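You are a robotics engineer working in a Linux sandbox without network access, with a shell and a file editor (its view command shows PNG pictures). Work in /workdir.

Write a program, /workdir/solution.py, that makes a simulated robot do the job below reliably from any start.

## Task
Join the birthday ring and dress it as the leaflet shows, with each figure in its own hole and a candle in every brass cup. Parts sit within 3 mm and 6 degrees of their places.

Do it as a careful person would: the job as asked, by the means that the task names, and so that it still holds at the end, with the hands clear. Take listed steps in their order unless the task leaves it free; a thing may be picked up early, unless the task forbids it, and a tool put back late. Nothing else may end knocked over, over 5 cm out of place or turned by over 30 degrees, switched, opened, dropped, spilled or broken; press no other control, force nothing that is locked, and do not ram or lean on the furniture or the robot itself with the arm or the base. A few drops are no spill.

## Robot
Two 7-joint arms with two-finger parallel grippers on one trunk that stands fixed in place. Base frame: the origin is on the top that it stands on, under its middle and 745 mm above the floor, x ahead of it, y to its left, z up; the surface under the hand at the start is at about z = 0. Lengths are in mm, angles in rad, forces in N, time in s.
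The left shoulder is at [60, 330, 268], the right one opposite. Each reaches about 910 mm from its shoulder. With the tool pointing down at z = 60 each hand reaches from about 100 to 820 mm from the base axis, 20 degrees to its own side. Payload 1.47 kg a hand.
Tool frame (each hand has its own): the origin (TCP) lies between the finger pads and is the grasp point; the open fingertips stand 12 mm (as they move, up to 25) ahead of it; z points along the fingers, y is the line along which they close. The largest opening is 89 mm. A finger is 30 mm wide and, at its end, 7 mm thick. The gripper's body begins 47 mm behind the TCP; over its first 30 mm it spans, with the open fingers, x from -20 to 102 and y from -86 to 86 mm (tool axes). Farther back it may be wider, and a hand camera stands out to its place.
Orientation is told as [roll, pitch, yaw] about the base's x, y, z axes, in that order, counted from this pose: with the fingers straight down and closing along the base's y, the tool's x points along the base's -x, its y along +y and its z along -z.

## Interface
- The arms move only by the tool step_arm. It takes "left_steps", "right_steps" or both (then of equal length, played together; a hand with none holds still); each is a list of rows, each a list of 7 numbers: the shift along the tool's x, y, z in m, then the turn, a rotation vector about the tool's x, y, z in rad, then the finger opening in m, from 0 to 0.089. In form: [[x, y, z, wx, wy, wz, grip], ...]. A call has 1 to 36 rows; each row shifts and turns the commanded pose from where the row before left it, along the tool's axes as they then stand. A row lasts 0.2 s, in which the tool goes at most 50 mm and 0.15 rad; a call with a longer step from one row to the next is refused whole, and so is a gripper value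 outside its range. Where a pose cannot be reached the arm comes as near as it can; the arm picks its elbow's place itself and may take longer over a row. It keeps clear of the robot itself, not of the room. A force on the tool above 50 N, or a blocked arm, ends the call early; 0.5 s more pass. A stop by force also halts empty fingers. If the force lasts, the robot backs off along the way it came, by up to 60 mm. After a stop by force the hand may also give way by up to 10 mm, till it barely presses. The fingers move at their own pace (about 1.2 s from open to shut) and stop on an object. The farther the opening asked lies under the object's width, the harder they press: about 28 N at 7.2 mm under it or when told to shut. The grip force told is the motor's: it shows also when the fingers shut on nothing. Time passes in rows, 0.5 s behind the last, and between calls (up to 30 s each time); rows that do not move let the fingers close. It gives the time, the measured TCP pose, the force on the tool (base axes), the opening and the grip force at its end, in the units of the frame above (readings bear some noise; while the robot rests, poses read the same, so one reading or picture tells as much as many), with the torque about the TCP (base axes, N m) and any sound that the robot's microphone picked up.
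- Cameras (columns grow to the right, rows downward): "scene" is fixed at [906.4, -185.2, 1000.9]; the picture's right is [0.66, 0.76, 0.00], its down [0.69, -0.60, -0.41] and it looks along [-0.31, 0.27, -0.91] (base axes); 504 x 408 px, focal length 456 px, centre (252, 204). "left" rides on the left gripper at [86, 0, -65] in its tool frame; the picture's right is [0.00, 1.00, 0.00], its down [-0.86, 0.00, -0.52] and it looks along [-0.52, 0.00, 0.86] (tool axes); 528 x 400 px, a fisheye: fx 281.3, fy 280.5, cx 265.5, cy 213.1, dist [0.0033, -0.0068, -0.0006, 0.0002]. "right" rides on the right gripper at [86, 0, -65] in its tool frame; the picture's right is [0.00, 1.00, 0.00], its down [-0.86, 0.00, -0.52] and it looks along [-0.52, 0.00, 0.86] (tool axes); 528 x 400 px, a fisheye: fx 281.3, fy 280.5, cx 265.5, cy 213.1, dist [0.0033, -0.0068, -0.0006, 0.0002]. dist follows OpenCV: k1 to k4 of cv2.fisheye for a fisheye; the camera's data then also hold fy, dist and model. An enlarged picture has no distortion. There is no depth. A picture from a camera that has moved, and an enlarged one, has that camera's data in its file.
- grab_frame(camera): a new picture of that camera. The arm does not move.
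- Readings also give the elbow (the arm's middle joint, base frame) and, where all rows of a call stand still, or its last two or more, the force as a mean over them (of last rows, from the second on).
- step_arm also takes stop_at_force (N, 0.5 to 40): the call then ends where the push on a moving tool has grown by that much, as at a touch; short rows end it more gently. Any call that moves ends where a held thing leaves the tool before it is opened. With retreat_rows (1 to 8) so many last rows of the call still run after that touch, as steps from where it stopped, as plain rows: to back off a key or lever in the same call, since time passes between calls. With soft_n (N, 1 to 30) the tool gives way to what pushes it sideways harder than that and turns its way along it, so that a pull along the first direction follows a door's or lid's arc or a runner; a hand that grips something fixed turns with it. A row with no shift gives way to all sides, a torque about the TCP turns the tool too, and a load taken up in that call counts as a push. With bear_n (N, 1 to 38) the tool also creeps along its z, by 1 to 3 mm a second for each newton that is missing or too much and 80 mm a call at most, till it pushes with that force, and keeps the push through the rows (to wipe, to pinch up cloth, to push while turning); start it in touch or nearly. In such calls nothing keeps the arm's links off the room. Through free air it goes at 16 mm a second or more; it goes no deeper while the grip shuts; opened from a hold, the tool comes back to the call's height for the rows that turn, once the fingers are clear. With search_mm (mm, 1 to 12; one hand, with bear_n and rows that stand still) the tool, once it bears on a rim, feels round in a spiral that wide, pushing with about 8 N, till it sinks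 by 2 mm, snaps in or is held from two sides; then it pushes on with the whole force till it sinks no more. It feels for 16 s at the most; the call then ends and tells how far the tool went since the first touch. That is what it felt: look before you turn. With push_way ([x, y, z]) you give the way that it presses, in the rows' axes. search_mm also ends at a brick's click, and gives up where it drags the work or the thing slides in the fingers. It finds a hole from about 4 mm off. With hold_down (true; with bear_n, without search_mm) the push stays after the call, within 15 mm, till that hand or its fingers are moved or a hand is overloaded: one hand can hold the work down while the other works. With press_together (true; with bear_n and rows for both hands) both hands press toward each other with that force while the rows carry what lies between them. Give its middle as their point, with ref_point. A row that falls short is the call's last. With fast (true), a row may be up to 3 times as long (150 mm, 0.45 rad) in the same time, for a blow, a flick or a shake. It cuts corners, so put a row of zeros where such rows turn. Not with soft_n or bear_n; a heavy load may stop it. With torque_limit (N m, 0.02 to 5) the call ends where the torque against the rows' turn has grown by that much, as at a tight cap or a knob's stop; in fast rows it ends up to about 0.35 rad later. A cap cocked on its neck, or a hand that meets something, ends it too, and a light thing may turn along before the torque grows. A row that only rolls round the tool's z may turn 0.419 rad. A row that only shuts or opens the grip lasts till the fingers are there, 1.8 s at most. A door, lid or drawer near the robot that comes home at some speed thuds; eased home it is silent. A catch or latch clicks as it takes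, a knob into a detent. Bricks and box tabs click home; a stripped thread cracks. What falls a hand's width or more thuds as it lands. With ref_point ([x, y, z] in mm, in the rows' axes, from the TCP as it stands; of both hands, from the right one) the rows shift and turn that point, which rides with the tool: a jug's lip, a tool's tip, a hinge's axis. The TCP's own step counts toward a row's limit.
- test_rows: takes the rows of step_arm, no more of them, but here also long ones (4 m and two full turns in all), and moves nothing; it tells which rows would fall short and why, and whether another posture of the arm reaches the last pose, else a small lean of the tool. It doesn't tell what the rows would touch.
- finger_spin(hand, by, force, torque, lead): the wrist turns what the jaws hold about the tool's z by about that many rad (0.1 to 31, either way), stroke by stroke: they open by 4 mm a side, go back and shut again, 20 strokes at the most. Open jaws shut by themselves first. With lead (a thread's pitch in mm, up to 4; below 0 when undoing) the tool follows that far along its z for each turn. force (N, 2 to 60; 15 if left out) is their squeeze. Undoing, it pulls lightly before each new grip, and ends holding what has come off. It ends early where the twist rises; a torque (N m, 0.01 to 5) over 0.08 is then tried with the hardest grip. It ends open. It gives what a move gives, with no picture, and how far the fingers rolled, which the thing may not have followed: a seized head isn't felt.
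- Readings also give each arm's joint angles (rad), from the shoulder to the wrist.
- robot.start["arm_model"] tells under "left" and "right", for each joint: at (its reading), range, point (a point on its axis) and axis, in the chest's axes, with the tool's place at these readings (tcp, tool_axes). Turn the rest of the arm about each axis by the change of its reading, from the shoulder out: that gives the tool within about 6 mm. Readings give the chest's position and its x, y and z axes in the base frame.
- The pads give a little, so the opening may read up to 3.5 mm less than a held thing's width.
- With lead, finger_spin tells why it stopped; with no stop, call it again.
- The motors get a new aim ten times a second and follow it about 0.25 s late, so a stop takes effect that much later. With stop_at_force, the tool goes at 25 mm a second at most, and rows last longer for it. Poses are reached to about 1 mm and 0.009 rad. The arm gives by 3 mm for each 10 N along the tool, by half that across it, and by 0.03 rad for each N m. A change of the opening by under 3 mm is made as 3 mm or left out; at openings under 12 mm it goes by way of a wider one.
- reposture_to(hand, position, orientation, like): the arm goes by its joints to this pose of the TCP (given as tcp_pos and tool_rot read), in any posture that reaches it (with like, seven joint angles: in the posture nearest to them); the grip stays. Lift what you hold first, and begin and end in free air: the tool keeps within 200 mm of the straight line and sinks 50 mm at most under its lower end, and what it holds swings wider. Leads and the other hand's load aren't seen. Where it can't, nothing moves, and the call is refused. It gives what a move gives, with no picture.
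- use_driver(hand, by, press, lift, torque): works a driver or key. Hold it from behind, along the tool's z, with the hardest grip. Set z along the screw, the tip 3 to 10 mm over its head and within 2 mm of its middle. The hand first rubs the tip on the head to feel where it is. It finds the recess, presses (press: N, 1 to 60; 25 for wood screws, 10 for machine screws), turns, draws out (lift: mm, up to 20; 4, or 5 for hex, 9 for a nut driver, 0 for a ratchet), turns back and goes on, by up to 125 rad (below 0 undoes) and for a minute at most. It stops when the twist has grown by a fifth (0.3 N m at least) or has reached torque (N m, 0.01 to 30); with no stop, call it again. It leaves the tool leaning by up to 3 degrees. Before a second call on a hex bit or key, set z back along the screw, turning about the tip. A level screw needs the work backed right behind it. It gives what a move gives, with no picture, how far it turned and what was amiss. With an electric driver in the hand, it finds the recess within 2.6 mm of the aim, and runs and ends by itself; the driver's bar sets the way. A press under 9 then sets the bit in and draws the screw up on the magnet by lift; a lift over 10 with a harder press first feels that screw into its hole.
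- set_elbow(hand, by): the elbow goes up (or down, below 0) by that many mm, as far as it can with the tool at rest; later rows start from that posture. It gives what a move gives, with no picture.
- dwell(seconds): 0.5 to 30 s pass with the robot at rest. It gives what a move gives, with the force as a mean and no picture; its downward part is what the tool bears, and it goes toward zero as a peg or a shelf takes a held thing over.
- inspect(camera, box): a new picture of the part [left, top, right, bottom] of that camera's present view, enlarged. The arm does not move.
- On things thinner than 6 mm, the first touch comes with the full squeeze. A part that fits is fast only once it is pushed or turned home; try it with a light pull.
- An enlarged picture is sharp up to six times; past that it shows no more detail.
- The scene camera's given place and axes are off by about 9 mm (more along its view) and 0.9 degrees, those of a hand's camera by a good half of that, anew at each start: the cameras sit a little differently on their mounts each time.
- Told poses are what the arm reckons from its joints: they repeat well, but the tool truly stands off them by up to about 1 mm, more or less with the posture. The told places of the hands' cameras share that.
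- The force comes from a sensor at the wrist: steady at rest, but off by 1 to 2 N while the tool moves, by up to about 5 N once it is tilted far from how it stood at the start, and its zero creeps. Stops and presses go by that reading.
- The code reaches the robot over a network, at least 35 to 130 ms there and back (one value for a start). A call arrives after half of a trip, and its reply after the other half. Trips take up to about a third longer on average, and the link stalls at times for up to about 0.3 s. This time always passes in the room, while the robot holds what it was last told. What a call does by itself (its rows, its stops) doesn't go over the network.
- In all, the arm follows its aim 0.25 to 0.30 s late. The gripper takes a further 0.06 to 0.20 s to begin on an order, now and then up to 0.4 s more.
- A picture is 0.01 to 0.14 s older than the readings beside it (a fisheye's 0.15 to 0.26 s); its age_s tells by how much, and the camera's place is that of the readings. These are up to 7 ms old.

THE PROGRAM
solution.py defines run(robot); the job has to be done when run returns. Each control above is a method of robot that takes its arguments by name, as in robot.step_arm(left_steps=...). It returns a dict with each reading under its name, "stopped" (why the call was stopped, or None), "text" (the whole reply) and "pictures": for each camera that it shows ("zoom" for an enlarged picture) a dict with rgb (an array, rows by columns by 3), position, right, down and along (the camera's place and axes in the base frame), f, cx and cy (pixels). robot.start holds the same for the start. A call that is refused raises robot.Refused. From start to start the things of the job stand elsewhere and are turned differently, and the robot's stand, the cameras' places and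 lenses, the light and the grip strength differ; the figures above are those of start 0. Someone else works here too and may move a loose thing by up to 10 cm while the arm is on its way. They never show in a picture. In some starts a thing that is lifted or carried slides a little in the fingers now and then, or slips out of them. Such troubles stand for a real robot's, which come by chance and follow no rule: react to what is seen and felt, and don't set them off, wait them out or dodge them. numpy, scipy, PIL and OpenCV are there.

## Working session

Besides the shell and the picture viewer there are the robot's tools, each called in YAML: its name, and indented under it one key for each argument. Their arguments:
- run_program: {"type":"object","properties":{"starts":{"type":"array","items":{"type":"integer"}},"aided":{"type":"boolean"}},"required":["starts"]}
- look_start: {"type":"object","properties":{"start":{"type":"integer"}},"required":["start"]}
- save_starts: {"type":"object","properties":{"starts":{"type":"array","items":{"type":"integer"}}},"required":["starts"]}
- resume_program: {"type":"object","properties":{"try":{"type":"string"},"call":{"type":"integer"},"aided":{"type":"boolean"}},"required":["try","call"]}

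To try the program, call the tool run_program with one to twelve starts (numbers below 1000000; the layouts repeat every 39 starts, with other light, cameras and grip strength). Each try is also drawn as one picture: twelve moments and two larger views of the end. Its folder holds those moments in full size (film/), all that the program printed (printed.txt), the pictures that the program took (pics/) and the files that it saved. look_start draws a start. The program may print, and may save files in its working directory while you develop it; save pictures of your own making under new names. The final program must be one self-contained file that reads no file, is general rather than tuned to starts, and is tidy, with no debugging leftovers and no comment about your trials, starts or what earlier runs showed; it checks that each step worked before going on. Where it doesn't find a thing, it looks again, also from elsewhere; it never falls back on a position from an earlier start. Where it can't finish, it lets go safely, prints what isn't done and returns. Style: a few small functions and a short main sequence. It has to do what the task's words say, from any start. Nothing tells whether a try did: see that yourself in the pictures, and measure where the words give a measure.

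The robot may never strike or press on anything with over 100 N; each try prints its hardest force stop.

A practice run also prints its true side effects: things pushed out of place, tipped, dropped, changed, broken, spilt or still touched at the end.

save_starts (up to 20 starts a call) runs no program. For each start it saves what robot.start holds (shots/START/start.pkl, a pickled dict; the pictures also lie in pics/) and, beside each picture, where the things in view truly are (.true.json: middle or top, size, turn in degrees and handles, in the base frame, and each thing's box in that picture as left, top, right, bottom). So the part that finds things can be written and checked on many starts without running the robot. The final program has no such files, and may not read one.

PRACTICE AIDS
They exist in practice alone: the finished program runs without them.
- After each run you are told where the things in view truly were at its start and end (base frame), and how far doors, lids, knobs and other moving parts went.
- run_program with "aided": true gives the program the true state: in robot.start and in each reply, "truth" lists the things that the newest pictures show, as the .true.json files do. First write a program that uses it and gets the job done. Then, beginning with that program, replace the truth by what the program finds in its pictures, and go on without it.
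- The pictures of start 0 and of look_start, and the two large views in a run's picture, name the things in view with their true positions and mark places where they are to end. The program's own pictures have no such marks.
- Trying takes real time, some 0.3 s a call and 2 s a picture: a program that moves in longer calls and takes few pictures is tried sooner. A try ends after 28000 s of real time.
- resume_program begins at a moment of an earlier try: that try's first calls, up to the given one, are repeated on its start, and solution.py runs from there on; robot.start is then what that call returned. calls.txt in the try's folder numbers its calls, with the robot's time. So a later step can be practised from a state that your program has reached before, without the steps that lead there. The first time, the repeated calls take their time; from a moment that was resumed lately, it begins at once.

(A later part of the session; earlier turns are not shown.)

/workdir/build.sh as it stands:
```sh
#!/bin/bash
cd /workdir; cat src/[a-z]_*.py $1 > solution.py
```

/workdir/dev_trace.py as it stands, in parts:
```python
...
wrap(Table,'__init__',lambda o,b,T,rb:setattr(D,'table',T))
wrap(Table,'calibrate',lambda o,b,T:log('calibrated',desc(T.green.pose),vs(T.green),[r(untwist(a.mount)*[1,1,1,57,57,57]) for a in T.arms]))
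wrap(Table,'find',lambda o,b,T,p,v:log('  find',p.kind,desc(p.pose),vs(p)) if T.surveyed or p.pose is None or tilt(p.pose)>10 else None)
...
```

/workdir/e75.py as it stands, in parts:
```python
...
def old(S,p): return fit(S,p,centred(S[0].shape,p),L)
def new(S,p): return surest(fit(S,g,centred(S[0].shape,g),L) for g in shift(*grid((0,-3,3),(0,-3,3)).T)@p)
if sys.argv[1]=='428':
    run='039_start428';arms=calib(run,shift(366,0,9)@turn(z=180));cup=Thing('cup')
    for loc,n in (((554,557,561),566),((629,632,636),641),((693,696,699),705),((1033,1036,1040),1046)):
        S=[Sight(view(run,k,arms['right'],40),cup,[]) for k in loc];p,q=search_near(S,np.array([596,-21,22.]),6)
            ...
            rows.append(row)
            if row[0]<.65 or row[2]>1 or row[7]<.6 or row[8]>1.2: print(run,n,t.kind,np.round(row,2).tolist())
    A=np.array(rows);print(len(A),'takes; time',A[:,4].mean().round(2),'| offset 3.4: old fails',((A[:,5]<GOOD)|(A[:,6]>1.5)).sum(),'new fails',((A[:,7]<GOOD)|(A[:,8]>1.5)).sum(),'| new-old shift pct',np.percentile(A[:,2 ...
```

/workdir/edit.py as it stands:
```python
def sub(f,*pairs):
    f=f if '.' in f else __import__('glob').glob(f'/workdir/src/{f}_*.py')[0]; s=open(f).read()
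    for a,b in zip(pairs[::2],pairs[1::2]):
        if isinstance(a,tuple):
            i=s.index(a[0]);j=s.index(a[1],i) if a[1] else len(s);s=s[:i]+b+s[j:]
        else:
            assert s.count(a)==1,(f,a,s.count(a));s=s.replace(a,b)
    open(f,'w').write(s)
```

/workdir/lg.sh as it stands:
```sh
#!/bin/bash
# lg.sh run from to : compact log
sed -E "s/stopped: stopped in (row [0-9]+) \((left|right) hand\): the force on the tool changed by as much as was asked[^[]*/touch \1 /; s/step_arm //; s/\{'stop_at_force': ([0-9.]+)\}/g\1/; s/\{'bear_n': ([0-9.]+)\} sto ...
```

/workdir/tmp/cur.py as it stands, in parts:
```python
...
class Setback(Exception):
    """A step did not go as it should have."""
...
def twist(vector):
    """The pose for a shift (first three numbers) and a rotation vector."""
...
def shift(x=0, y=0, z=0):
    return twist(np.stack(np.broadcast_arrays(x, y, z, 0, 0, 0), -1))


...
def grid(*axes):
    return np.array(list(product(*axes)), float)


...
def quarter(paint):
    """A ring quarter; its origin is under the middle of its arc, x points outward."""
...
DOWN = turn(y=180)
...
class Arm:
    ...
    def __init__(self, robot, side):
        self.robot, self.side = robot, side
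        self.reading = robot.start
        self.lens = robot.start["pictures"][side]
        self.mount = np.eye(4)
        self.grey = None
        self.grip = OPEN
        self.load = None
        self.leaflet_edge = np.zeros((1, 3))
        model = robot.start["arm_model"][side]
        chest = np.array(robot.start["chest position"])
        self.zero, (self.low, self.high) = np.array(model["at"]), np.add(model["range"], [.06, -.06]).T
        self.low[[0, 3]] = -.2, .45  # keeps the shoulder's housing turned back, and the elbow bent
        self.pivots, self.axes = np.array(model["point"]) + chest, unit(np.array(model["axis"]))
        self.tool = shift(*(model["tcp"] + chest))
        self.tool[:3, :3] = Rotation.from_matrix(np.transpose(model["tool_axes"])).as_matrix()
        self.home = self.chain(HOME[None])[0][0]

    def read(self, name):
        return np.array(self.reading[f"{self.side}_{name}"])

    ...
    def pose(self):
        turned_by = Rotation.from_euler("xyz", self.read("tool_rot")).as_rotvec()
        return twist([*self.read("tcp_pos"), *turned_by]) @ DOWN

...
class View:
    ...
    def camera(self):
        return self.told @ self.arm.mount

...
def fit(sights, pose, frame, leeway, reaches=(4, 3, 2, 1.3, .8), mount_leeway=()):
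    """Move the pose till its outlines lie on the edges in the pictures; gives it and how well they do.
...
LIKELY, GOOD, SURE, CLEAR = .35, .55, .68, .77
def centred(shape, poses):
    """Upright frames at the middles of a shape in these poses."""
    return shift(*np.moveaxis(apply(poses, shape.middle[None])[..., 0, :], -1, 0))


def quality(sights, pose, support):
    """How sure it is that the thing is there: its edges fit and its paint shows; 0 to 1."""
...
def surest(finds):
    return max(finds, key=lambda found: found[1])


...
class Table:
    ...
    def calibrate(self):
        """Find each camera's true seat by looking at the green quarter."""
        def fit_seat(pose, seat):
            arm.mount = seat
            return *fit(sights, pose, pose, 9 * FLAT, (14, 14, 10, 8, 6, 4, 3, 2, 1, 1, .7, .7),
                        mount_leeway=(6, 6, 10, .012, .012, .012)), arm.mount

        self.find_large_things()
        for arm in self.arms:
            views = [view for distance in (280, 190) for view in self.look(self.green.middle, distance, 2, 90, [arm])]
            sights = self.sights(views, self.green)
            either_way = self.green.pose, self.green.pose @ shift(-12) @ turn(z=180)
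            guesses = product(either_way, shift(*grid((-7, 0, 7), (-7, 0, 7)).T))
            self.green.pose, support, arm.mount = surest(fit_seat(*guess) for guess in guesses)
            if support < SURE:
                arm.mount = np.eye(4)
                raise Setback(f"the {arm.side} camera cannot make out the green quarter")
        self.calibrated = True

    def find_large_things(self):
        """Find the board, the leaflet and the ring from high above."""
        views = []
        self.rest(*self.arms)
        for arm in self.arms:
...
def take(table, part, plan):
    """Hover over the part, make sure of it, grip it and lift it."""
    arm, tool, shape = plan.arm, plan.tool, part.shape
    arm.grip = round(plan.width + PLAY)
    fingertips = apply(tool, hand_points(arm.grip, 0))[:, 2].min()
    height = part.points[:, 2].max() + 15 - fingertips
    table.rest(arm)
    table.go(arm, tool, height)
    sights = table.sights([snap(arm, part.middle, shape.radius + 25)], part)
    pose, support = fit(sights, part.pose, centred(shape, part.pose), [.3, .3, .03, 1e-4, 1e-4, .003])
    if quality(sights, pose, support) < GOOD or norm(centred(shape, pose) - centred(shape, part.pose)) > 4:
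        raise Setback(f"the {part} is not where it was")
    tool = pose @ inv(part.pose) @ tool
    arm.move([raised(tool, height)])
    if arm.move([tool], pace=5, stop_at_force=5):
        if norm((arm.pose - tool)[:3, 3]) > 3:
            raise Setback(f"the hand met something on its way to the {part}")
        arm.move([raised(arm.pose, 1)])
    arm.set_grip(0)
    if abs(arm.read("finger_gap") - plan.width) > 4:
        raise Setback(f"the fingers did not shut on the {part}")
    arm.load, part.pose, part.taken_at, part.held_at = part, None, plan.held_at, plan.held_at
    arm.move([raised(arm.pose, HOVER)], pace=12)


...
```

```bash
cd /workdir && python - <<'EOF'
from edit import sub
sub('b','        self.mount = np.eye(4)\n','        self.stand = self.mount = np.eye(4)  # corrections for the arm\'s place and for its camera\'s seat\n',
 'return twist([*self.read("tcp_pos"), *turned_by]) @ DOWN','return self.stand @ twist([*self.read("tcp_pos"), *turned_by]) @ DOWN')
sub('c','return self.told @ self.arm.mount','return self.arm.stand @ self.told @ self.arm.mount')
sub('e','''        """Find each camera's true seat by looking at the green quarter."""''','''        """Find each camera's true seat, and make the two arms agree, by looking at the green quarter."""''',
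'''        self.find_large_things()
        for arm in self.arms:
            views = [view for distance''','''        self.find_large_things()
        spots = []
        for arm in self.arms:
            views = [view for distance''',
'''cannot make out the green quarter")
        self.calibrated = True
''','''cannot make out the green quarter")
            spots.append(self.green.middle)
        if norm(spots[1] - spots[0]) > 6:
            raise Setback("the green quarter has moved")
        self.arms[0].stand = shift(*spots[1] - spots[0])
        self.calibrated = True
''')
sub('f','''    pose, support = fit(sights, part.pose, centred(shape, part.pose), [.3, .3, .03, 1e-4, 1e-4, .003])
    if quality(sights, pose, support) < GOOD or norm(centred(shape, pose) - centred(shape, part.pose)) > 4:
''','''    fits = [fit(sights, guess, centred(shape, guess), [.3, .3, .03, 1e-4, 1e-4, .003])
            for guess in shift(*grid((0, -3, 3), (0, -3, 3)).T) @ part.pose]
    pose, support = next(found for found in fits if found[1] >= .7 * surest(fits)[1])
    if quality(sights, pose, support) < GOOD or norm(centred(shape, pose) - centred(shape, part.pose)) > 6:
''')
sub('e75.py',('def new(S,p)','if sys.argv'),'''def new(S,p):
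    F=[fit(S,g,centred(S[0].shape,g),L) for g in shift(*grid((0,-3,3),(0,-3,3)).T)@p]
    return next(f for f in F if f[1]>=.7*surest(F)[1])
''',"if row[0]<.65 or row[2]>1 or row[7]<.6 or row[8]>1.2","if row[0]<.65 or row[2]>.5 or row[7]<.6 or row[8]>1.5 and t.kind!='candle'")
EOF
python e75.py 428; python e75.py $(ls runs | grep -E '^(036|037|025)_' | grep -v -E '493|501'); grep -v -E "step_arm$|inspect$|grab_frame$|reposture_to$" runs/039_start427/calls.txt | head
```

```text
left 0.81 [ 2.1  5.5  6.   0.3 -0.2 -0.7] [366.1  -2.2   9. ]
right 0.89 [-0.9  2.9 14.  -0.2 -0.1 -0.4] [365.3   1.2   9. ]
566 old q 0.36 [ 0.2 -0.3  0. ]
566 new q 0.81 [ 1.6 -4.2  0. ]
641 old q 0.34 [ 0.1 -0.3  0. ]
641 new q 0.75 [ 1.6 -4.4  0. ]
705 old q 0.35 [ 0.2 -0.2  0. ]
705 new q 0.81 [ 1.6 -4.3  0. ]
1046 old q 0.32 [ 0.1 -0.4  0. ]
1046 new q 0.74 [ 1.7 -4.6  0. ]
025_start123 42 yellow [0.02, 0.02, 0.0, 0.02, 0.19, 0.01, 3.38, 0.01, 2.27]
025_start125 34 cup [0.0, 0.0, 4.24, 0.0, 0.19, 0.0, 3.41, 0.0, 5.97]
025_start135 39 yellow [0.63, 0.63, 0.0, 1.05, 0.19, 0.52, 0.88, 0.67, 0.77]
025_start135 60 yellow [0.56, 0.56, 0.0, 1.15, 0.2, 0.39, 1.27, 0.58, 0.21]
036_start416 182 gnome [0.85, 0.85, 0.0, 0.32, 0.21, 0.53, 2.81, 0.74, 2.34]
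037_start472 114 cup [0.0, 0.0, 0.0, 0.0, 0.28, 0.0, 3.4, 0.0, 3.4]
037_start472 205 gnome [0.85, 0.85, 0.0, 0.3, 0.18, 0.58, 2.45, 0.82, 1.72]
037_start485 108 toadstool [0.0, 0.0, 2.99, 0.02, 0.21, 0.0, 3.4, 0.0, 5.89]
037_start485 158 toadstool [0.59, 0.59, 0.0, 0.24, 0.21, 0.28, 2.62, 0.56, 0.26]
037_start497 188 candle [0.71, 0.79, 1.84, 0.4, 0.14, 0.28, 2.2, 0.86, 3.91]
037_start503 97 toadstool [0.8, 0.8, 0.0, 0.27, 0.23, 0.41, 2.07, 0.66, 1.63]
037_start503 129 gnome [0.78, 0.78, 0.0, 0.06, 0.2, 0.74, 3.33, 0.74, 3.33]
037_start506 69 cup [0.75, 0.91, 0.63, 2.11, 0.33, 0.65, 1.36, 0.9, 0.57]
413 takes; time 0.22 | offset 3.4: old fails 315 new fails 47 | new-old shift pct [0. 0. 0.] | corrections pct [0.25 0.56 1.59]
```

```bash
cd /workdir && sed -i "s/for a in T.arms\]))$/for a in T.arms],'stand',r(T.arms[0].stand[:3,3])))/" dev_trace.py && grep -n "calibrated'" dev_trace.py && awk 'length>120' src/*.py; ./build.sh dev_trace.py && python -c "import ast;ast.parse(open('solution.py').read())"
```

```text
56:wrap(Table,'calibrate',lambda o,b,T:log('calibrated',desc(T.green.pose),vs(T.green),[r(untwist(a.mount)*[1,1,1,57,57,57]) for a in T.arms],'stand',r(T.arms[0].stand[:3,3])))
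```

run_program:
  starts: [427,428,433]
  aided: true

```text
start 427: the program ran to its end; ended at 1910 s after 845 calls; force stops 0; side effects: none; picture: runs/040_start427/film.png
truly, at the start (base frame, mm): yellow ring quarter middle [519.0, -265.0, 19.0], turned 90.0 degrees; red ring quarter middle [639.0, -297.0, 19.0], turned 153.0 degrees; blue ring quarter middle [430.0, -307.0, 19.0], turned -76.0 degrees; brass candle cup middle [485.0, -48.0, 23.0], turned 103.0 degrees; brass candle cup middle [561.0, 151.0, 23.0], turned 176.0 degrees; brass candle cup middle [434.0, 334.0, 13.0], turned -52.0 degrees; brass candle cup middle [651.0, 269.0, 23.0], turned 12.0 degrees; birthday candle middle [420.0, 94.0, 49.0], turned 90.0 degrees; birthday candle middle [420.0, 148.0, 49.0], turned 90.0 degrees; birthday candle middle [420.0, 202.0, 49.0], turned 90.0 degrees; birthday candle middle [420.0, 256.0, 49.0], turned 90.0 degrees; turned toadstool figure middle [552.0, 203.0, 38.0], turned -73.0 degrees; turned fir figure middle [581.0, 27.0, 44.0], turned -128.0 degrees; turned acorn figure middle [520.0, 353.0, 30.0], turned 84.0 degrees; turned gnome figure middle [462.0, 160.0, 45.0], turned 23.0 degrees; birthday ring leaflet middle [244.0, -38.0, 133.0], turned 88.0 degrees
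truly, at the end (base frame, mm): yellow ring quarter middle [496.0, -120.0, 19.0], turned 180.0 degrees; red ring quarter middle [566.0, -50.0, 19.0], turned -90.0 degrees; blue ring quarter middle [496.0, 21.0, 19.0], turned 0.0 degrees; brass candle cup middle [422.0, -19.0, 31.0], turned 79.0 degrees; brass candle cup middle [465.0, -123.0, 31.0], turned 126.0 degrees; brass candle cup middle [526.0, 23.0, 31.0], turned 8.0 degrees; brass candle cup middle [568.0, -81.0, 31.0], turned -42.0 degrees; birthday candle middle [422.0, -19.0, 71.0], turned 73.0 degrees; birthday candle middle [466.0, -123.0, 71.0], turned 52.0 degrees; birthday candle middle [568.0, -81.0, 71.0], turned 36.0 degrees; birthday candle middle [526.0, 24.0, 71.0], turned 58.0 degrees; turned toadstool figure middle [423.0, -80.0, 46.0], turned -127.0 degrees; turned fir figure middle [526.0, -122.0, 52.0], turned -157.0 degrees; turned acorn figure middle [569.0, -20.0, 47.0], turned 47.0 degrees; turned gnome figure middle [466.0, 24.0, 53.0], turned 4.0 degrees
Setback: the red quarter is not where it was.

start 428: the program ran to its end; ended at 1619 s after 711 calls; force stops 0; side effects: none; picture: runs/040_start428/film.png
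truly, at the start (base frame, mm): yellow ring quarter middle [604.0, -308.0, 19.0], turned -112.0 degrees; red ring quarter middle [634.0, -108.0, 18.0], turned -109.0 degrees; blue ring quarter middle [386.0, -267.0, 19.0], turned 14.0 degrees; brass candle cup middle [488.0, 52.0, 23.0], turned 153.0 degrees; brass candle cup middle [550.0, 198.0, 25.0], turned 90.0 degrees; brass candle cup middle [414.0, 302.0, 23.0], turned -104.0 degrees; brass candle cup middle [524.0, 254.0, 24.0], turned 154.0 degrees; birthday candle middle [370.0, 144.0, 49.0], turned 90.0 degrees; birthday candle middle [370.0, 198.0, 49.0], turned 90.0 degrees; birthday candle middle [370.0, 252.0, 49.0], turned 90.0 degrees; birthday candle middle [370.0, 306.0, 49.0], turned 90.0 degrees; turned toadstool figure middle [460.0, 252.0, 40.0], turned 90.0 degrees; turned fir figure middle [614.0, 256.0, 44.0], turned -135.0 degrees; turned acorn figure middle [545.0, 361.0, 39.0], turned 126.0 degrees; turned gnome figure middle [473.0, 430.0, 12.0], turned 88.0 degrees; green ring quarter middle [375.0, 0.0, 19.0], turned 90.0 degrees
truly, at the end (base frame, mm): yellow ring quarter middle [446.0, -70.0, 19.0], turned -180.0 degrees; red ring quarter middle [517.0, 2.0, 19.0], turned -90.0 degrees; blue ring quarter middle [446.0, 71.0, 19.0], turned 0.0 degrees; brass candle cup middle [373.0, 30.0, 31.0], turned -164.0 degrees; brass candle cup middle [416.0, -72.0, 31.0], turned 38.0 degrees; brass candle cup middle [476.0, 74.0, 31.0], turned -113.0 degrees; brass candle cup middle [520.0, -29.0, 31.0], turned 117.0 degrees; birthday candle middle [374.0, 30.0, 71.0], turned 79.0 degrees; birthday candle middle [416.0, -72.0, 71.0], turned 52.0 degrees; birthday candle middle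 [520.0, -30.0, 71.0], turned 75.0 degrees; birthday candle middle [476.0, 74.0, 71.0], turned 110.0 degrees; turned toadstool figure middle [373.0, -30.0, 46.0], turned 62.0 degrees; turned fir figure middle [477.0, -72.0, 52.0], turned 161.0 degrees; turned acorn figure middle [520.0, 31.0, 47.0], turned 81.0 degrees; turned gnome figure middle [417.0, 74.0, 53.0], turned 38.0 degrees

start 433: the program ran to its end; ended at 2276 s after 946 calls; force stops 0; side effects: none; picture: runs/040_start433/film.png
truly, at the start (base frame, mm): yellow ring quarter middle [618.0, -384.0, 19.0], turned 105.0 degrees; red ring quarter middle [734.0, -362.0, 18.0], turned -92.0 degrees; blue ring quarter middle [474.0, -365.0, 19.0], turned 90.0 degrees; brass candle cup middle [676.0, -60.0, 23.0], turned 7.0 degrees; brass candle cup middle [625.0, 116.0, 24.0], turned 1.0 degrees; brass candle cup middle [560.0, 243.0, 14.0], turned -40.0 degrees; brass candle cup middle [702.0, 57.0, 23.0], turned -105.0 degrees; birthday candle middle [470.0, -6.0, 49.0], turned 90.0 degrees; birthday candle middle [470.0, 48.0, 49.0], turned 90.0 degrees; birthday candle middle [470.0, 102.0, 49.0], turned 90.0 degrees; birthday candle middle [470.0, 156.0, 49.0], turned 90.0 degrees; turned toadstool figure middle [560.0, 102.0, 40.0], turned 90.0 degrees; turned fir figure middle [489.0, -256.0, 44.0], turned 156.0 degrees; turned acorn figure middle [497.0, 209.0, 39.0], turned -178.0 degrees; turned gnome figure middle [733.0, 167.0, 17.0], turned -123.0 degrees; birthday ring leaflet middle [287.0, -168.0, 133.0], turned 87.0 degrees
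truly, at the end (base frame, mm): yellow ring quarter middle [546.0, -221.0, 19.0], turned 180.0 degrees; red ring quarter middle [616.0, -150.0, 19.0], turned -90.0 degrees; blue ring quarter middle [545.0, -80.0, 19.0], turned 0.0 degrees; brass candle cup middle [472.0, -120.0, 31.0], turned -12.0 degrees; brass candle cup middle [619.0, -180.0, 31.0], turned -44.0 degrees; brass candle cup middle [576.0, -78.0, 31.0], turned -87.0 degrees; brass candle cup middle [515.0, -223.0, 31.0], turned -112.0 degrees; birthday candle middle [472.0, -120.0, 71.0], turned 61.0 degrees; birthday candle middle [516.0, -222.0, 71.0], turned 51.0 degrees; birthday candle middle [619.0, -180.0, 71.0], turned 31.0 degrees; birthday candle middle [576.0, -78.0, 71.0], turned 55.0 degrees; turned toadstool figure middle [473.0, -180.0, 46.0], turned 47.0 degrees; turned fir figure middle [576.0, -224.0, 52.0], turned 170.0 degrees; turned acorn figure middle [619.0, -120.0, 47.0], turned 125.0 degrees; turned gnome figure middle [515.0, -78.0, 53.0], turned -129.0 degrees
Setback: there is no way to take the red quarter.
```

```bash
cd /workdir && for s in 427 428 433; do echo "== $s"; grep -E "calibrated|SETBACK|fell short|shim|CRASH|END|rest failed" runs/040_start$s/log.txt | cut -c1-220; grep -c "pressed False" runs/040_start$s/log.txt; done; n=$(grep -n SETBACK runs/040_start433/log.txt | head -1 | cut -d: -f1); W=150 ./lg.sh 040_start433 $((n-32)) $((n+22))
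```

```text
== 427
    94 c37 v10 calibrated [416.4, -50.7, 9.0] t0 h180.0 [err [0.1, -0.8, -0.0] true tilt 0] [[2.9, -2.1, -1.0, -0.1, -0.2, -0.4], [1.4, -5.5, 0.7, -0.0, 0.3, -0.0]] stand [0.7, 0.7, -0.0]
   523 c211 v56 !! SETBACK in take the red quarter is not where it was q=0.14
  1910 c845 v204 END cpu 266s
0
== 428
    90 c36 v10 calibrated [365.4, 1.3, 9.0] t0 h-179.9 [err [-0.9, 1.1, 0.0] true tilt 0] [[2.5, 5.5, 5.9, 0.2, -0.4, -0.6], [-0.6, 3.2, 13.7, -0.1, -0.1, -0.4]] stand [-0.6, 3.3, 0.0]
  1619 c711 v173 END cpu 240s
0
== 433
    93 c37 v10 calibrated [465.3, -149.2, 9.0] t0 h179.7 [err [-1.1, 0.6, -0.0] true tilt 0] [[2.5, -3.4, -5.4, -0.2, 0.3, 0.7], [-2.0, -1.9, -2.5, -0.1, -0.2, -0.0]] stand [-0.8, 2.3, 0.0]
   649 c242 v66 !! SETBACK in advance there is no way to take the red quarter q=0.92
  1472 c593 v151    fell short left [1.41, -1.75, -5.77, -0.0, 0.0, 0.0] [0.98, 0.76, -0.12, 1.33, 0.1, 1.05, -0.86]
  2276 c946 v234 END cpu 345s
0
 503 c174 v50 locate red [739.0,-361.6,5.4] t18 h-2.5 q=0.90 [err [-0.2,0.8,-0.5] T18]
 503 c174 v50 no plan red 1 limit inf 0s
 503 c174 v50 move_aside
 503 c174 v50 no plan red 80 limit inf 5s
 526 c183 v53 locate cup [675.1,-59.1,8.6] t0 h61.5 q=0.88 [err [-0.9,0.9,-0.1] T0]
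 526 c183 v53 move_aside
 526 c183 v53 plan cup 80 right cost 1.1 lean 0 phi -0 w19.5 d[ 0. 0. 17.] 0s
 526 c183 v53 no plan cup 80 limit -10 0s
 526 c183 v53 no plan cup 80 limit -10 0s
 546 c192 v54 took cup [-0.1,-0.1,0,0,0,0] q=0.89 gap 20.3
 546 c192 v54 set_down
 550 c195 v55 load [-0.4,-0.8,-0.4,-0.1,0,0] s=0.61 gap 20.3 [err [-1.0,1.0,-1.1] T0]
 554 c197 v55 g3 touch row 11 [688.5,-120.3,50.1] [0.3,0.1,0.2] 20.3 
 556 c199 v55 == advance red yellow
 572 c208 v58 locate red [738.7,-361.8,5.3] t18 h-2.5 q=0.91 [err [-0.5,0.7,-0.5] T18]
 572 c208 v58 no plan red 1 limit inf 0s
 572 c208 v58 move_aside
 572 c208 v58 no plan red 80 limit inf 4s
 596 c217 v61 locate cup [688.2,-120.6,8.5] t0 h-38.0 q=0.89 [err [-0.8,0.4,-0.3] T0]
 596 c217 v61 move_aside
 596 c217 v61 plan cup 80 right cost 1.3 lean 0 phi -0 w19.5 d[ 0. 0. 17.] 0s
 596 c217 v61 no plan cup 80 limit -10 0s
 596 c217 v61 no plan cup 80 limit -10 0s
 612 c225 v62 took cup [-0.3,-0.2,0,0,0,0] q=0.86 gap 20.3
 612 c225 v62 set_down
 617 c228 v63 load [-0.5,-1.4,-0.5,0.2,-0.1,0] s=0.71 gap 20.3 [err [-1.0,1.9,0.3] T0]
 621 c230 v63 g3 touch row 11 [685.7,-193.6,50.6] [0.2,0.2,0.3] 20.3 
 623 c232 v63 == advance red yellow
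 649 c242 v66 locate red [739.0,-361.7,5.4] t18 h-2.5 q=0.92 [err [-0.1,0.8,-0.4] T18]
 649 c242 v66 no plan red 1 limit inf 0s
 649 c242 v66 move_aside
 649 c242 v66 no plan red 80 limit inf 5s
 649 c242 v66 !! SETBACK in advance there is no way to take the red quarter q=0.92
 759 c277 v80 survey 20s board [575.0,-150.3,0] t0 h-0.1 leaflet [380.2,-171.1,0] t0 h-3.6
 792 c288 v83 ring 3 [0,0.8,-0.4,0,0,0.2] q=0.90
 792 c288 v83 == advance red yellow
 822 c298 v86 locate red [738.9,-361.8,5.7] t18 h-2.6 q=0.91 [err [-0.3,0.8,-0.2] T18]
 822 c298 v86 no plan red 1 limit inf 0s
 822 c298 v86 move_aside
 822 c298 v86 no plan red 80 limit inf 5s
 822 c298 v86 plan red 80 right cost 8.0 lean 2 phi 3 w49.3 d[ -2. -11. 7.] 1s
 845 c306 v87 took red [-0.3,0.1,0,0,0,0] q=0.93 gap 47.2
 845 c306 v87 set_down
 850 c309 v88 load [1.8,-1.7,0.6,-0.2,-1.5,4.6] s=0.78 gap 47.2 [err [-1.0,1.1,0.3] T17]
 854 c311 v88 g3 touch row 11 [659.4,-355.9,44.9] [0,0.4,0.3] 47.2 
 857 c313 v88 == advance red yellow
 874 c322 v91 locate red [665.3,-345.8,8.8] t0 h-27.9 q=0.92 [err [-0.3,1.4,-0.2] T0]
 874 c322 v91 plan red 1 right cost 1.3 lean 0 phi -0 w44.0 d[-1. 0. 5.] 0s
 896 c332 v92 took red [0.3,-0.1,0,0,0,0.1] q=0.93 gap 44.8
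 902 c335 v93 load [-0.6,-0.4,-0.6,-0.5,0.1,0] s=0.77 gap 44.8 [err [0,0.5,0.2] T1]
 904 c337 v94 ring 1 [0,0.4,0.7,0,0,0.1] q=0.90
 904 c337 v94 lined up [622.4,-149.7,36.6] lean 0 [0.9,0.7,-0.7,1.7,0.6,1.0,1.5]
 909 c339 v94 pressed True [0.4,-0.7,-0.2]
 930 c350 v97 ring 3 [0,-1.3,-0.2,0,0,-0.4] q=0.87
 930 c350 v97 fills True red yellow [0.4,0.5,0.3] t0 h0.2 q=0.89 [err [-0.5,0.8,0.4] T0]
```

```bash
cd /workdir && n=$(grep -n "fell short" runs/040_start433/log.txt | head -1 | cut -d: -f1); W=170 ./lg.sh 040_start433 $((n-8)) $((n+8)); echo; n=$(grep -n SETBACK runs/040_start427/log.txt | head -1 | cut -d: -f1); W=150 ./lg.sh 040_start427 $((n-3)) $((n+4)); echo; awk '{printf "%s%s ", ($4=="grab_frame"||$4=="inspect")?$1:"", substr($4,1,1)}' runs/039_start427/calls.txt | tr -d '\n' | sed 's/s /s/g; s/r /r/g' | fold -w 200 | head -12
```

```text
 1456 c586 v151 ring 1 [0.1,0.6,-0.1,0,0,0.3] q=0.89
 1456 c586 v151 lined up [471.2,-178.8,71.3] lean 0 [1.0,0.8,-0.1,1.3,0.1,1.1,-0.9]
 1462 c588 v151 g4 touch row 17 [472.2,-181.2,73.4] [0.2,0,-0.1] 37.3 
 1464 c589 v151 bear7 [472.6,-181.7,73.5] [-2.1,2.8,7.3] 37.3 
 1466 c590 v151 bear7 [472.6,-181.7,73.5] [-0.9,0.8,6.1] 37.3 
 1469 c591 v151 bear7 [472.4,-181.6,73.5] [-0.1,0.3,6.8] 37.3 
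 1469 c591 v151 pressed True [0.4,-0.5,2.2]
 1469 c591 v151 draw toadstool green skew -0.49 moved [0,0,0]
 1472 c593 v151 fell short left [1.41,-1.75,-5.77,0,0,0] [0.98,0.76,-0.12,1.33,0.1,1.05,-0.86]
 1500 c605 v154 ring 3 [0.3,-0.1,0.1,0,0,-0.4] q=0.83
 1500 c605 v154 fills True toadstool green [-0.3,0.7,1.5] t0 h0.0 q=0.88 [err [-0.9,1.1,1.0] T0]
 1500 c605 v154 == advance fir yellow
 1518 c614 v157 locate fir [534.0,-298.3,8.5] t0 h81.6 q=0.90 [err [0,1.7,-0.5] T0]
 1518 c614 v157 plan fir 24 right cost 1.3 lean 0 phi -0 w27.4 d[ 0. 0. 24.] 1s
 1534 c622 v158 took fir [-0.2,-0.1,0,0,0,0] q=0.88 gap 27.2
 1538 c625 v159 load [0.6,-0.9,0.7,-0.2,0.1,0] s=0.67 gap 27.2 [err [-1.1,1.1,-0.2] T0]
 1540 c627 v160 ring 1 [0.2,0.3,0.1,0,0,0] q=0.91

 492 c196 v52 == advance red yellow
 509 c205 v55 locate red [635.1,-305.4,8.7] t0 h-116.8 q=0.93 [err [0.1,-0.7,-0.3] T0]
 509 c205 v55 plan red 1 right cost 1.7 lean 0 phi -0 w44.0 d[ -3. -16. 5.] 0s
 523 c211 v56 !! SETBACK in take the red quarter is not where it was q=0.14
 635 c247 v70 find red [573.2,-314.7,9.6] t0 h-117.1 [err [0.2,-1.1,0.6] T0]
 635 c247 v70 survey 21s board [525.3,-51.3,0] t0 h0.0 leaflet [337.2,-42.1,0] t0 h-2.3
 666 c259 v73 ring 3 [0.5,-0.1,-0.3,0,0,-0.2] q=0.92
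 666 c259 v73 fills True yellow green [0.6,0.2,0] t0 h-0.3 q=0.94 [err [0.4,-0.8,-0.2] T0]

srrrrs7g rs10g rss14i ss17i ss20i ss23i rrss28i ss31i ss34i ss37i rrs41g rs44g s46g s48g ss51g s53g s55g s57g rrs61g s63g ss66g s68g s70g ss73g rss77i ss80i ss83i ss86i ss89i ss92i srrss98i ss101i ss1
04i rrss109i ssssss116i sssssrss125i ss128i sss132i ss135i ss138i ss141i rss145i ssssss152i sssssrrss162i ss165i sss169i rss173i ssssss180i s182i ssssss189i ss192i ss195i ss198i ss201i ss204i rrsss210
i sssssss218i s220i ss223i s225i ssssss232i ss235i ss238i ss241i ss244i sss248i rrss253i ssssss260i s262i ssssss269i ss272i sss276i ss279i ss282i ss285i srrssrsrs295g rs298g s300g s302g s304g s306g s3
08g ss311g rrs315g s317g s319g s321g s323g s325g rss329i ss332i sss336i ss339i ss342i sss346i rrss351i ssssss358i s360i ssssssrss370i ss373i sss377i rss381i ss384i sss388i rss392i ssssss399i s401i sss
sssrss411i ss414i ss417i rss421i ss424i sss428i rss432i ssssss439i s441i sssssrss450i ss453i sss457i rss461i ss464i sss468i rrss473i ssssss480i ssssss487i sss491i ss494i rrss499i sssssss507i s509i sss
ssrss518i ss521i ss524i rss528i ss531i ss534i rss538i ssssss545i s547i sssssrss556i ss559i sss563i rss567i ss570i ss573i rrss578i ssssss585i s587i sssssrss596i ss599i sss603i rss607i ss610i sss614i rs
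s618i ssssss625i s627i ssssssrss637i ss640i sss644i rss648i ss651i sss655i rss659i ssssss666i s668i sssssrss677i ss680i ss683i rss687i ss690i sss694i rss698i ssssss705i s707i sssssrss716i ss719i sss72
3i rss727i ss730i sss734i rss738i ssssss745i s747i sssssrss756i ss759i ss762i rss766i ss769i sss773i rrss778i ssssss785i s787i sssssrss796i ss799i sss803i rss807i ss810i sss814i rrss819i ssssss826i s8
28i sssssrss837i ss840i sss844i rr
```

```bash
cd /workdir && sed -n 283,296p runs/039_start427/calls.txt; cat > solution.py <<'EOF'
def run(robot):
    print(robot.start["text"][:1500])
EOF
```

```text
283 678.6 s step_arm
284 679.4 s step_arm
285 679.4 s inspect
286 682.9 s step_arm
287 684.3 s reposture_to
288 685.7 s reposture_to
289 691.4 s step_arm
290 693.2 s step_arm
291 694.7 s reposture_to
292 698.3 s step_arm
293 700.6 s reposture_to
294 704.9 s step_arm
295 705.0 s grab_frame
296 706.5 s reposture_to
```

resume_program:
  try: "039_start427"
  call: 290

```text
start 427: the program ran to its end; ended at 693 s after 0 calls; force stops 0; side effects: none; picture: runs/041_start427/film.png
truly, at the start (base frame, mm): yellow ring quarter middle [519.0, -265.0, 19.0], turned 90.0 degrees; red ring quarter middle [639.0, -297.0, 19.0], turned 153.0 degrees; blue ring quarter middle [430.0, -307.0, 19.0], turned -76.0 degrees; brass candle cup middle [485.0, -48.0, 23.0], turned 103.0 degrees; brass candle cup middle [561.0, 151.0, 23.0], turned 176.0 degrees; brass candle cup middle [434.0, 334.0, 13.0], turned -52.0 degrees; brass candle cup middle [651.0, 269.0, 23.0], turned 12.0 degrees; birthday candle middle [420.0, 94.0, 49.0], turned 90.0 degrees; birthday candle middle [420.0, 148.0, 49.0], turned 90.0 degrees; birthday candle middle [420.0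, 202.0, 49.0], turned 90.0 degrees; birthday candle middle [420.0, 256.0, 49.0], turned 90.0 degrees; turned toadstool figure middle [552.0, 203.0, 38.0], turned -73.0 degrees; turned fir figure middle [581.0, 27.0, 44.0], turned -128.0 degrees; turned acorn figure middle [520.0, 353.0, 30.0], turned 84.0 degrees; turned gnome figure middle [462.0, 160.0, 45.0], turned 23.0 degrees; birthday ring leaflet middle [244.0, -38.0, 133.0], turned 88.0 degrees
truly, at the end (base frame, mm): yellow ring quarter middle [496.0, -120.0, 19.0], turned -180.0 degrees; red ring quarter middle [566.0, -48.0, 19.0], turned -89.0 degrees; blue ring quarter middle [494.0, 22.0, 19.0], turned 1.0 degrees; brass candle cup middle [427.0, -190.0, 23.0], turned 58.0 degrees; brass candle cup middle [561.0, 151.0, 23.0], turned 176.0 degrees; brass candle cup middle [434.0, 334.0, 13.0], turned -50.0 degrees; brass candle cup middle [651.0, 269.0, 23.0], turned 12.0 degrees; birthday candle middle [420.0, 94.0, 49.0], turned 90.0 degrees; birthday candle middle [420.0, 148.0, 49.0], turned 90.0 degrees; birthday candle middle [420.0, 202.0, 49.0], turned 90.0 degrees; birthday candle middle [420.0, 256.0, 49.0], turned 90.0 degrees; turned toadstool figure middle [552.0, 203.0, 38.0], turned -73.0 degrees; turned fir figure middle [626.0, 30.0, 44.0], turned -109.0 degrees; turned acorn figure middle [520.0, 353.0, 30.0], turned 84.0 degrees; turned gnome figure middle [462.0, 160.0, 45.0], turned 23.0 degrees; green ring quarter middle [425.0, -50.0, 19.0], turned 91.0 degrees
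time: 693.2
left_tcp_pos: [422.8, -188.7, 132.4]
left_tool_rot: [-0.002, -0.005, 2.415]
left_force: [-0.1, 0.1, -0.6]
left_ft_torque: [-0.04, -0.01, -0.01]
left_finger_gap: 32.4
left_gripper_force: 0.0
left_joint angles: [1.084, 0.656, -0.169, 1.4, 0.115, 1.101, 0.169]
left_elbow: [170.9, 140.0, 469.0]
right_tcp_pos: [533.2, -504.1, 340.3]
right_tool_rot: [0.021, 0.026, 3.135]
right_force: [0.5, 0.3, -0.6]
right_ft_torque: [-0.06, 0.08, 0.01]
right_finger_gap: 55.7
right_gripper_force: 0.0
right_joint angles: [0.461, 0.091, -0.852, 1.655, 0.059, 1.396, -0.391]
right_elbow: [131.9, -337.9, 557.2]
left joints allow a turn about the tool's z of: [3.491, -3.142]
chest position: [-0.1, 0.0, 268.1]
chest axes: [[1.0, 0.0, 0.0], [0.0, 1.0, 0.0], [0.0, 0.0, 1.0]]
```

resume_program:
  try: "039_start427"
  call: 292

```text
start 427: the program ran to its end; ended at 698 s after 0 calls; force stops 0; side effects: none; picture: runs/042_start427/film.png
truly, at the start (base frame, mm): yellow ring quarter middle [519.0, -265.0, 19.0], turned 90.0 degrees; red ring quarter middle [639.0, -297.0, 19.0], turned 153.0 degrees; blue ring quarter middle [430.0, -307.0, 19.0], turned -76.0 degrees; brass candle cup middle [485.0, -48.0, 23.0], turned 103.0 degrees; brass candle cup middle [561.0, 151.0, 23.0], turned 176.0 degrees; brass candle cup middle [434.0, 334.0, 13.0], turned -52.0 degrees; brass candle cup middle [651.0, 269.0, 23.0], turned 12.0 degrees; birthday candle middle [420.0, 94.0, 49.0], turned 90.0 degrees; birthday candle middle [420.0, 148.0, 49.0], turned 90.0 degrees; birthday candle middle [420.0, 202.0, 49.0], turned 90.0 degrees; birthday candle middle [420.0, 256.0, 49.0], turned 90.0 degrees; turned toadstool figure middle [552.0, 203.0, 38.0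], turned -73.0 degrees; turned fir figure middle [581.0, 27.0, 44.0], turned -128.0 degrees; turned acorn figure middle [520.0, 353.0, 30.0], turned 84.0 degrees; turned gnome figure middle [462.0, 160.0, 45.0], turned 23.0 degrees; birthday ring leaflet middle [244.0, -38.0, 133.0], turned 88.0 degrees
truly, at the end (base frame, mm): yellow ring quarter middle [496.0, -120.0, 19.0], turned -180.0 degrees; red ring quarter middle [566.0, -48.0, 19.0], turned -89.0 degrees; blue ring quarter middle [494.0, 22.0, 19.0], turned 1.0 degrees; brass candle cup middle [427.0, -190.0, 23.0], turned 58.0 degrees; brass candle cup middle [561.0, 151.0, 23.0], turned 176.0 degrees; brass candle cup middle [434.0, 334.0, 13.0], turned -50.0 degrees; brass candle cup middle [651.0, 269.0, 23.0], turned 12.0 degrees; birthday candle middle [420.0, 94.0, 49.0], turned 90.0 degrees; birthday candle middle [420.0, 148.0, 49.0], turned 90.0 degrees; birthday candle middle [420.0, 202.0, 49.0], turned 90.0 degrees; birthday candle middle [420.0, 256.0, 49.0], turned 90.0 degrees; turned toadstool figure middle [552.0, 203.0, 38.0], turned -73.0 degrees; turned fir figure middle [626.0, 30.0, 44.0], turned -109.0 degrees; turned acorn figure middle [520.0, 353.0, 30.0], turned 84.0 degrees; turned gnome figure middle [462.0, 160.0, 45.0], turned 23.0 degrees; birthday ring kit board middle [525.0, -50.0, 12.0], turned 90.0 degrees
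time: 698.3
left_tcp_pos: [609.9, 123.1, 335.6]
left_tool_rot: [-0.009, -0.002, -3.139]
left_force: [-0.2, 0.5, -0.4]
left_mean force: [-0.21, -0.04, -0.13]
left_ft_torque: [-0.08, -0.02, -0.01]
left_finger_gap: 32.4
left_gripper_force: 0.0
left_joint angles: [0.73, 0.469, -0.546, 1.166, 0.23, 1.569, 0.236]
left_elbow: [207.1, 235.0, 509.1]
right_tcp_pos: [533.1, -504.5, 339.9]
right_tool_rot: [0.021, 0.026, 3.135]
right_force: [0.3, 0.0, -0.3]
right_mean force: [0.32, 0.06, -0.3]
right_ft_torque: [0.0, 0.04, 0.01]
right_finger_gap: 55.7
right_gripper_force: 0.1
right_joint angles: [0.459, 0.091, -0.852, 1.655, 0.059, 1.395, -0.391]
right_elbow: [131.9, -338.1, 556.9]
left joints allow a turn about the tool's z of: [3.491, -2.967]
chest position: [-0.1, 0.0, 268.1]
chest axes: [[1.0, 0.0, 0.0], [0.0, 1.0, 0.0], [0.0, 0.0, 1.0]]
```

```bash
cd /workdir && ./build.sh && wc -l solution.py
```

```text
1425 solution.py
```

```bash
cd /workdir && ./build.sh && python -c "import ast;ast.parse(open('solution.py').read())" && grep -c -E "pickle|open\(|truth" solution.py; awk 'length>120' solution.py; diff tmp/final_038.py solution.py; cp solution.py tmp/final_043.py; rm -rf tmp/src_043; cp -r src tmp/src_043
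```

```text
0
312c312
<         self.mount = np.eye(4)
---
>         self.stand = self.mount = np.eye(4)  # corrections for the arm's place and for its camera's seat
336c336
<         return twist([*self.read("tcp_pos"), *turned_by]) @ DOWN
---
>         return self.stand @ twist([*self.read("tcp_pos"), *turned_by]) @ DOWN
580c580
<         return self.told @ self.arm.mount
---
>         return self.arm.stand @ self.told @ self.arm.mount
934c934
<         """Find each camera's true seat by looking at the green quarter."""
---
>         """Find each camera's true seat, and make the two arms agree, by looking at the green quarter."""
940a941
>         spots = []
949a951,954
>             spots.append(self.green.middle)
>         if norm(spots[1] - spots[0]) > 6:
>             raise Setback("the green quarter has moved")
>         self.arms[0].stand = shift(*spots[1] - spots[0])
1172,1173c1177,1180
<     pose, support = fit(sights, part.pose, centred(shape, part.pose), [.3, .3, .03, 1e-4, 1e-4, .003])
<     if quality(sights, pose, support) < GOOD or norm(centred(shape, pose) - centred(shape, part.pose)) > 4:
---
>     fits = [fit(sights, guess, centred(shape, guess), [.3, .3, .03, 1e-4, 1e-4, .003])
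>             for guess in shift(*grid((0, -3, 3), (0, -3, 3)).T) @ part.pose]
>     pose, support = next(found for found in fits if found[1] >= .7 * surest(fits)[1])
>     if quality(sights, pose, support) < GOOD or norm(centred(shape, pose) - centred(shape, part.pose)) > 6:
```

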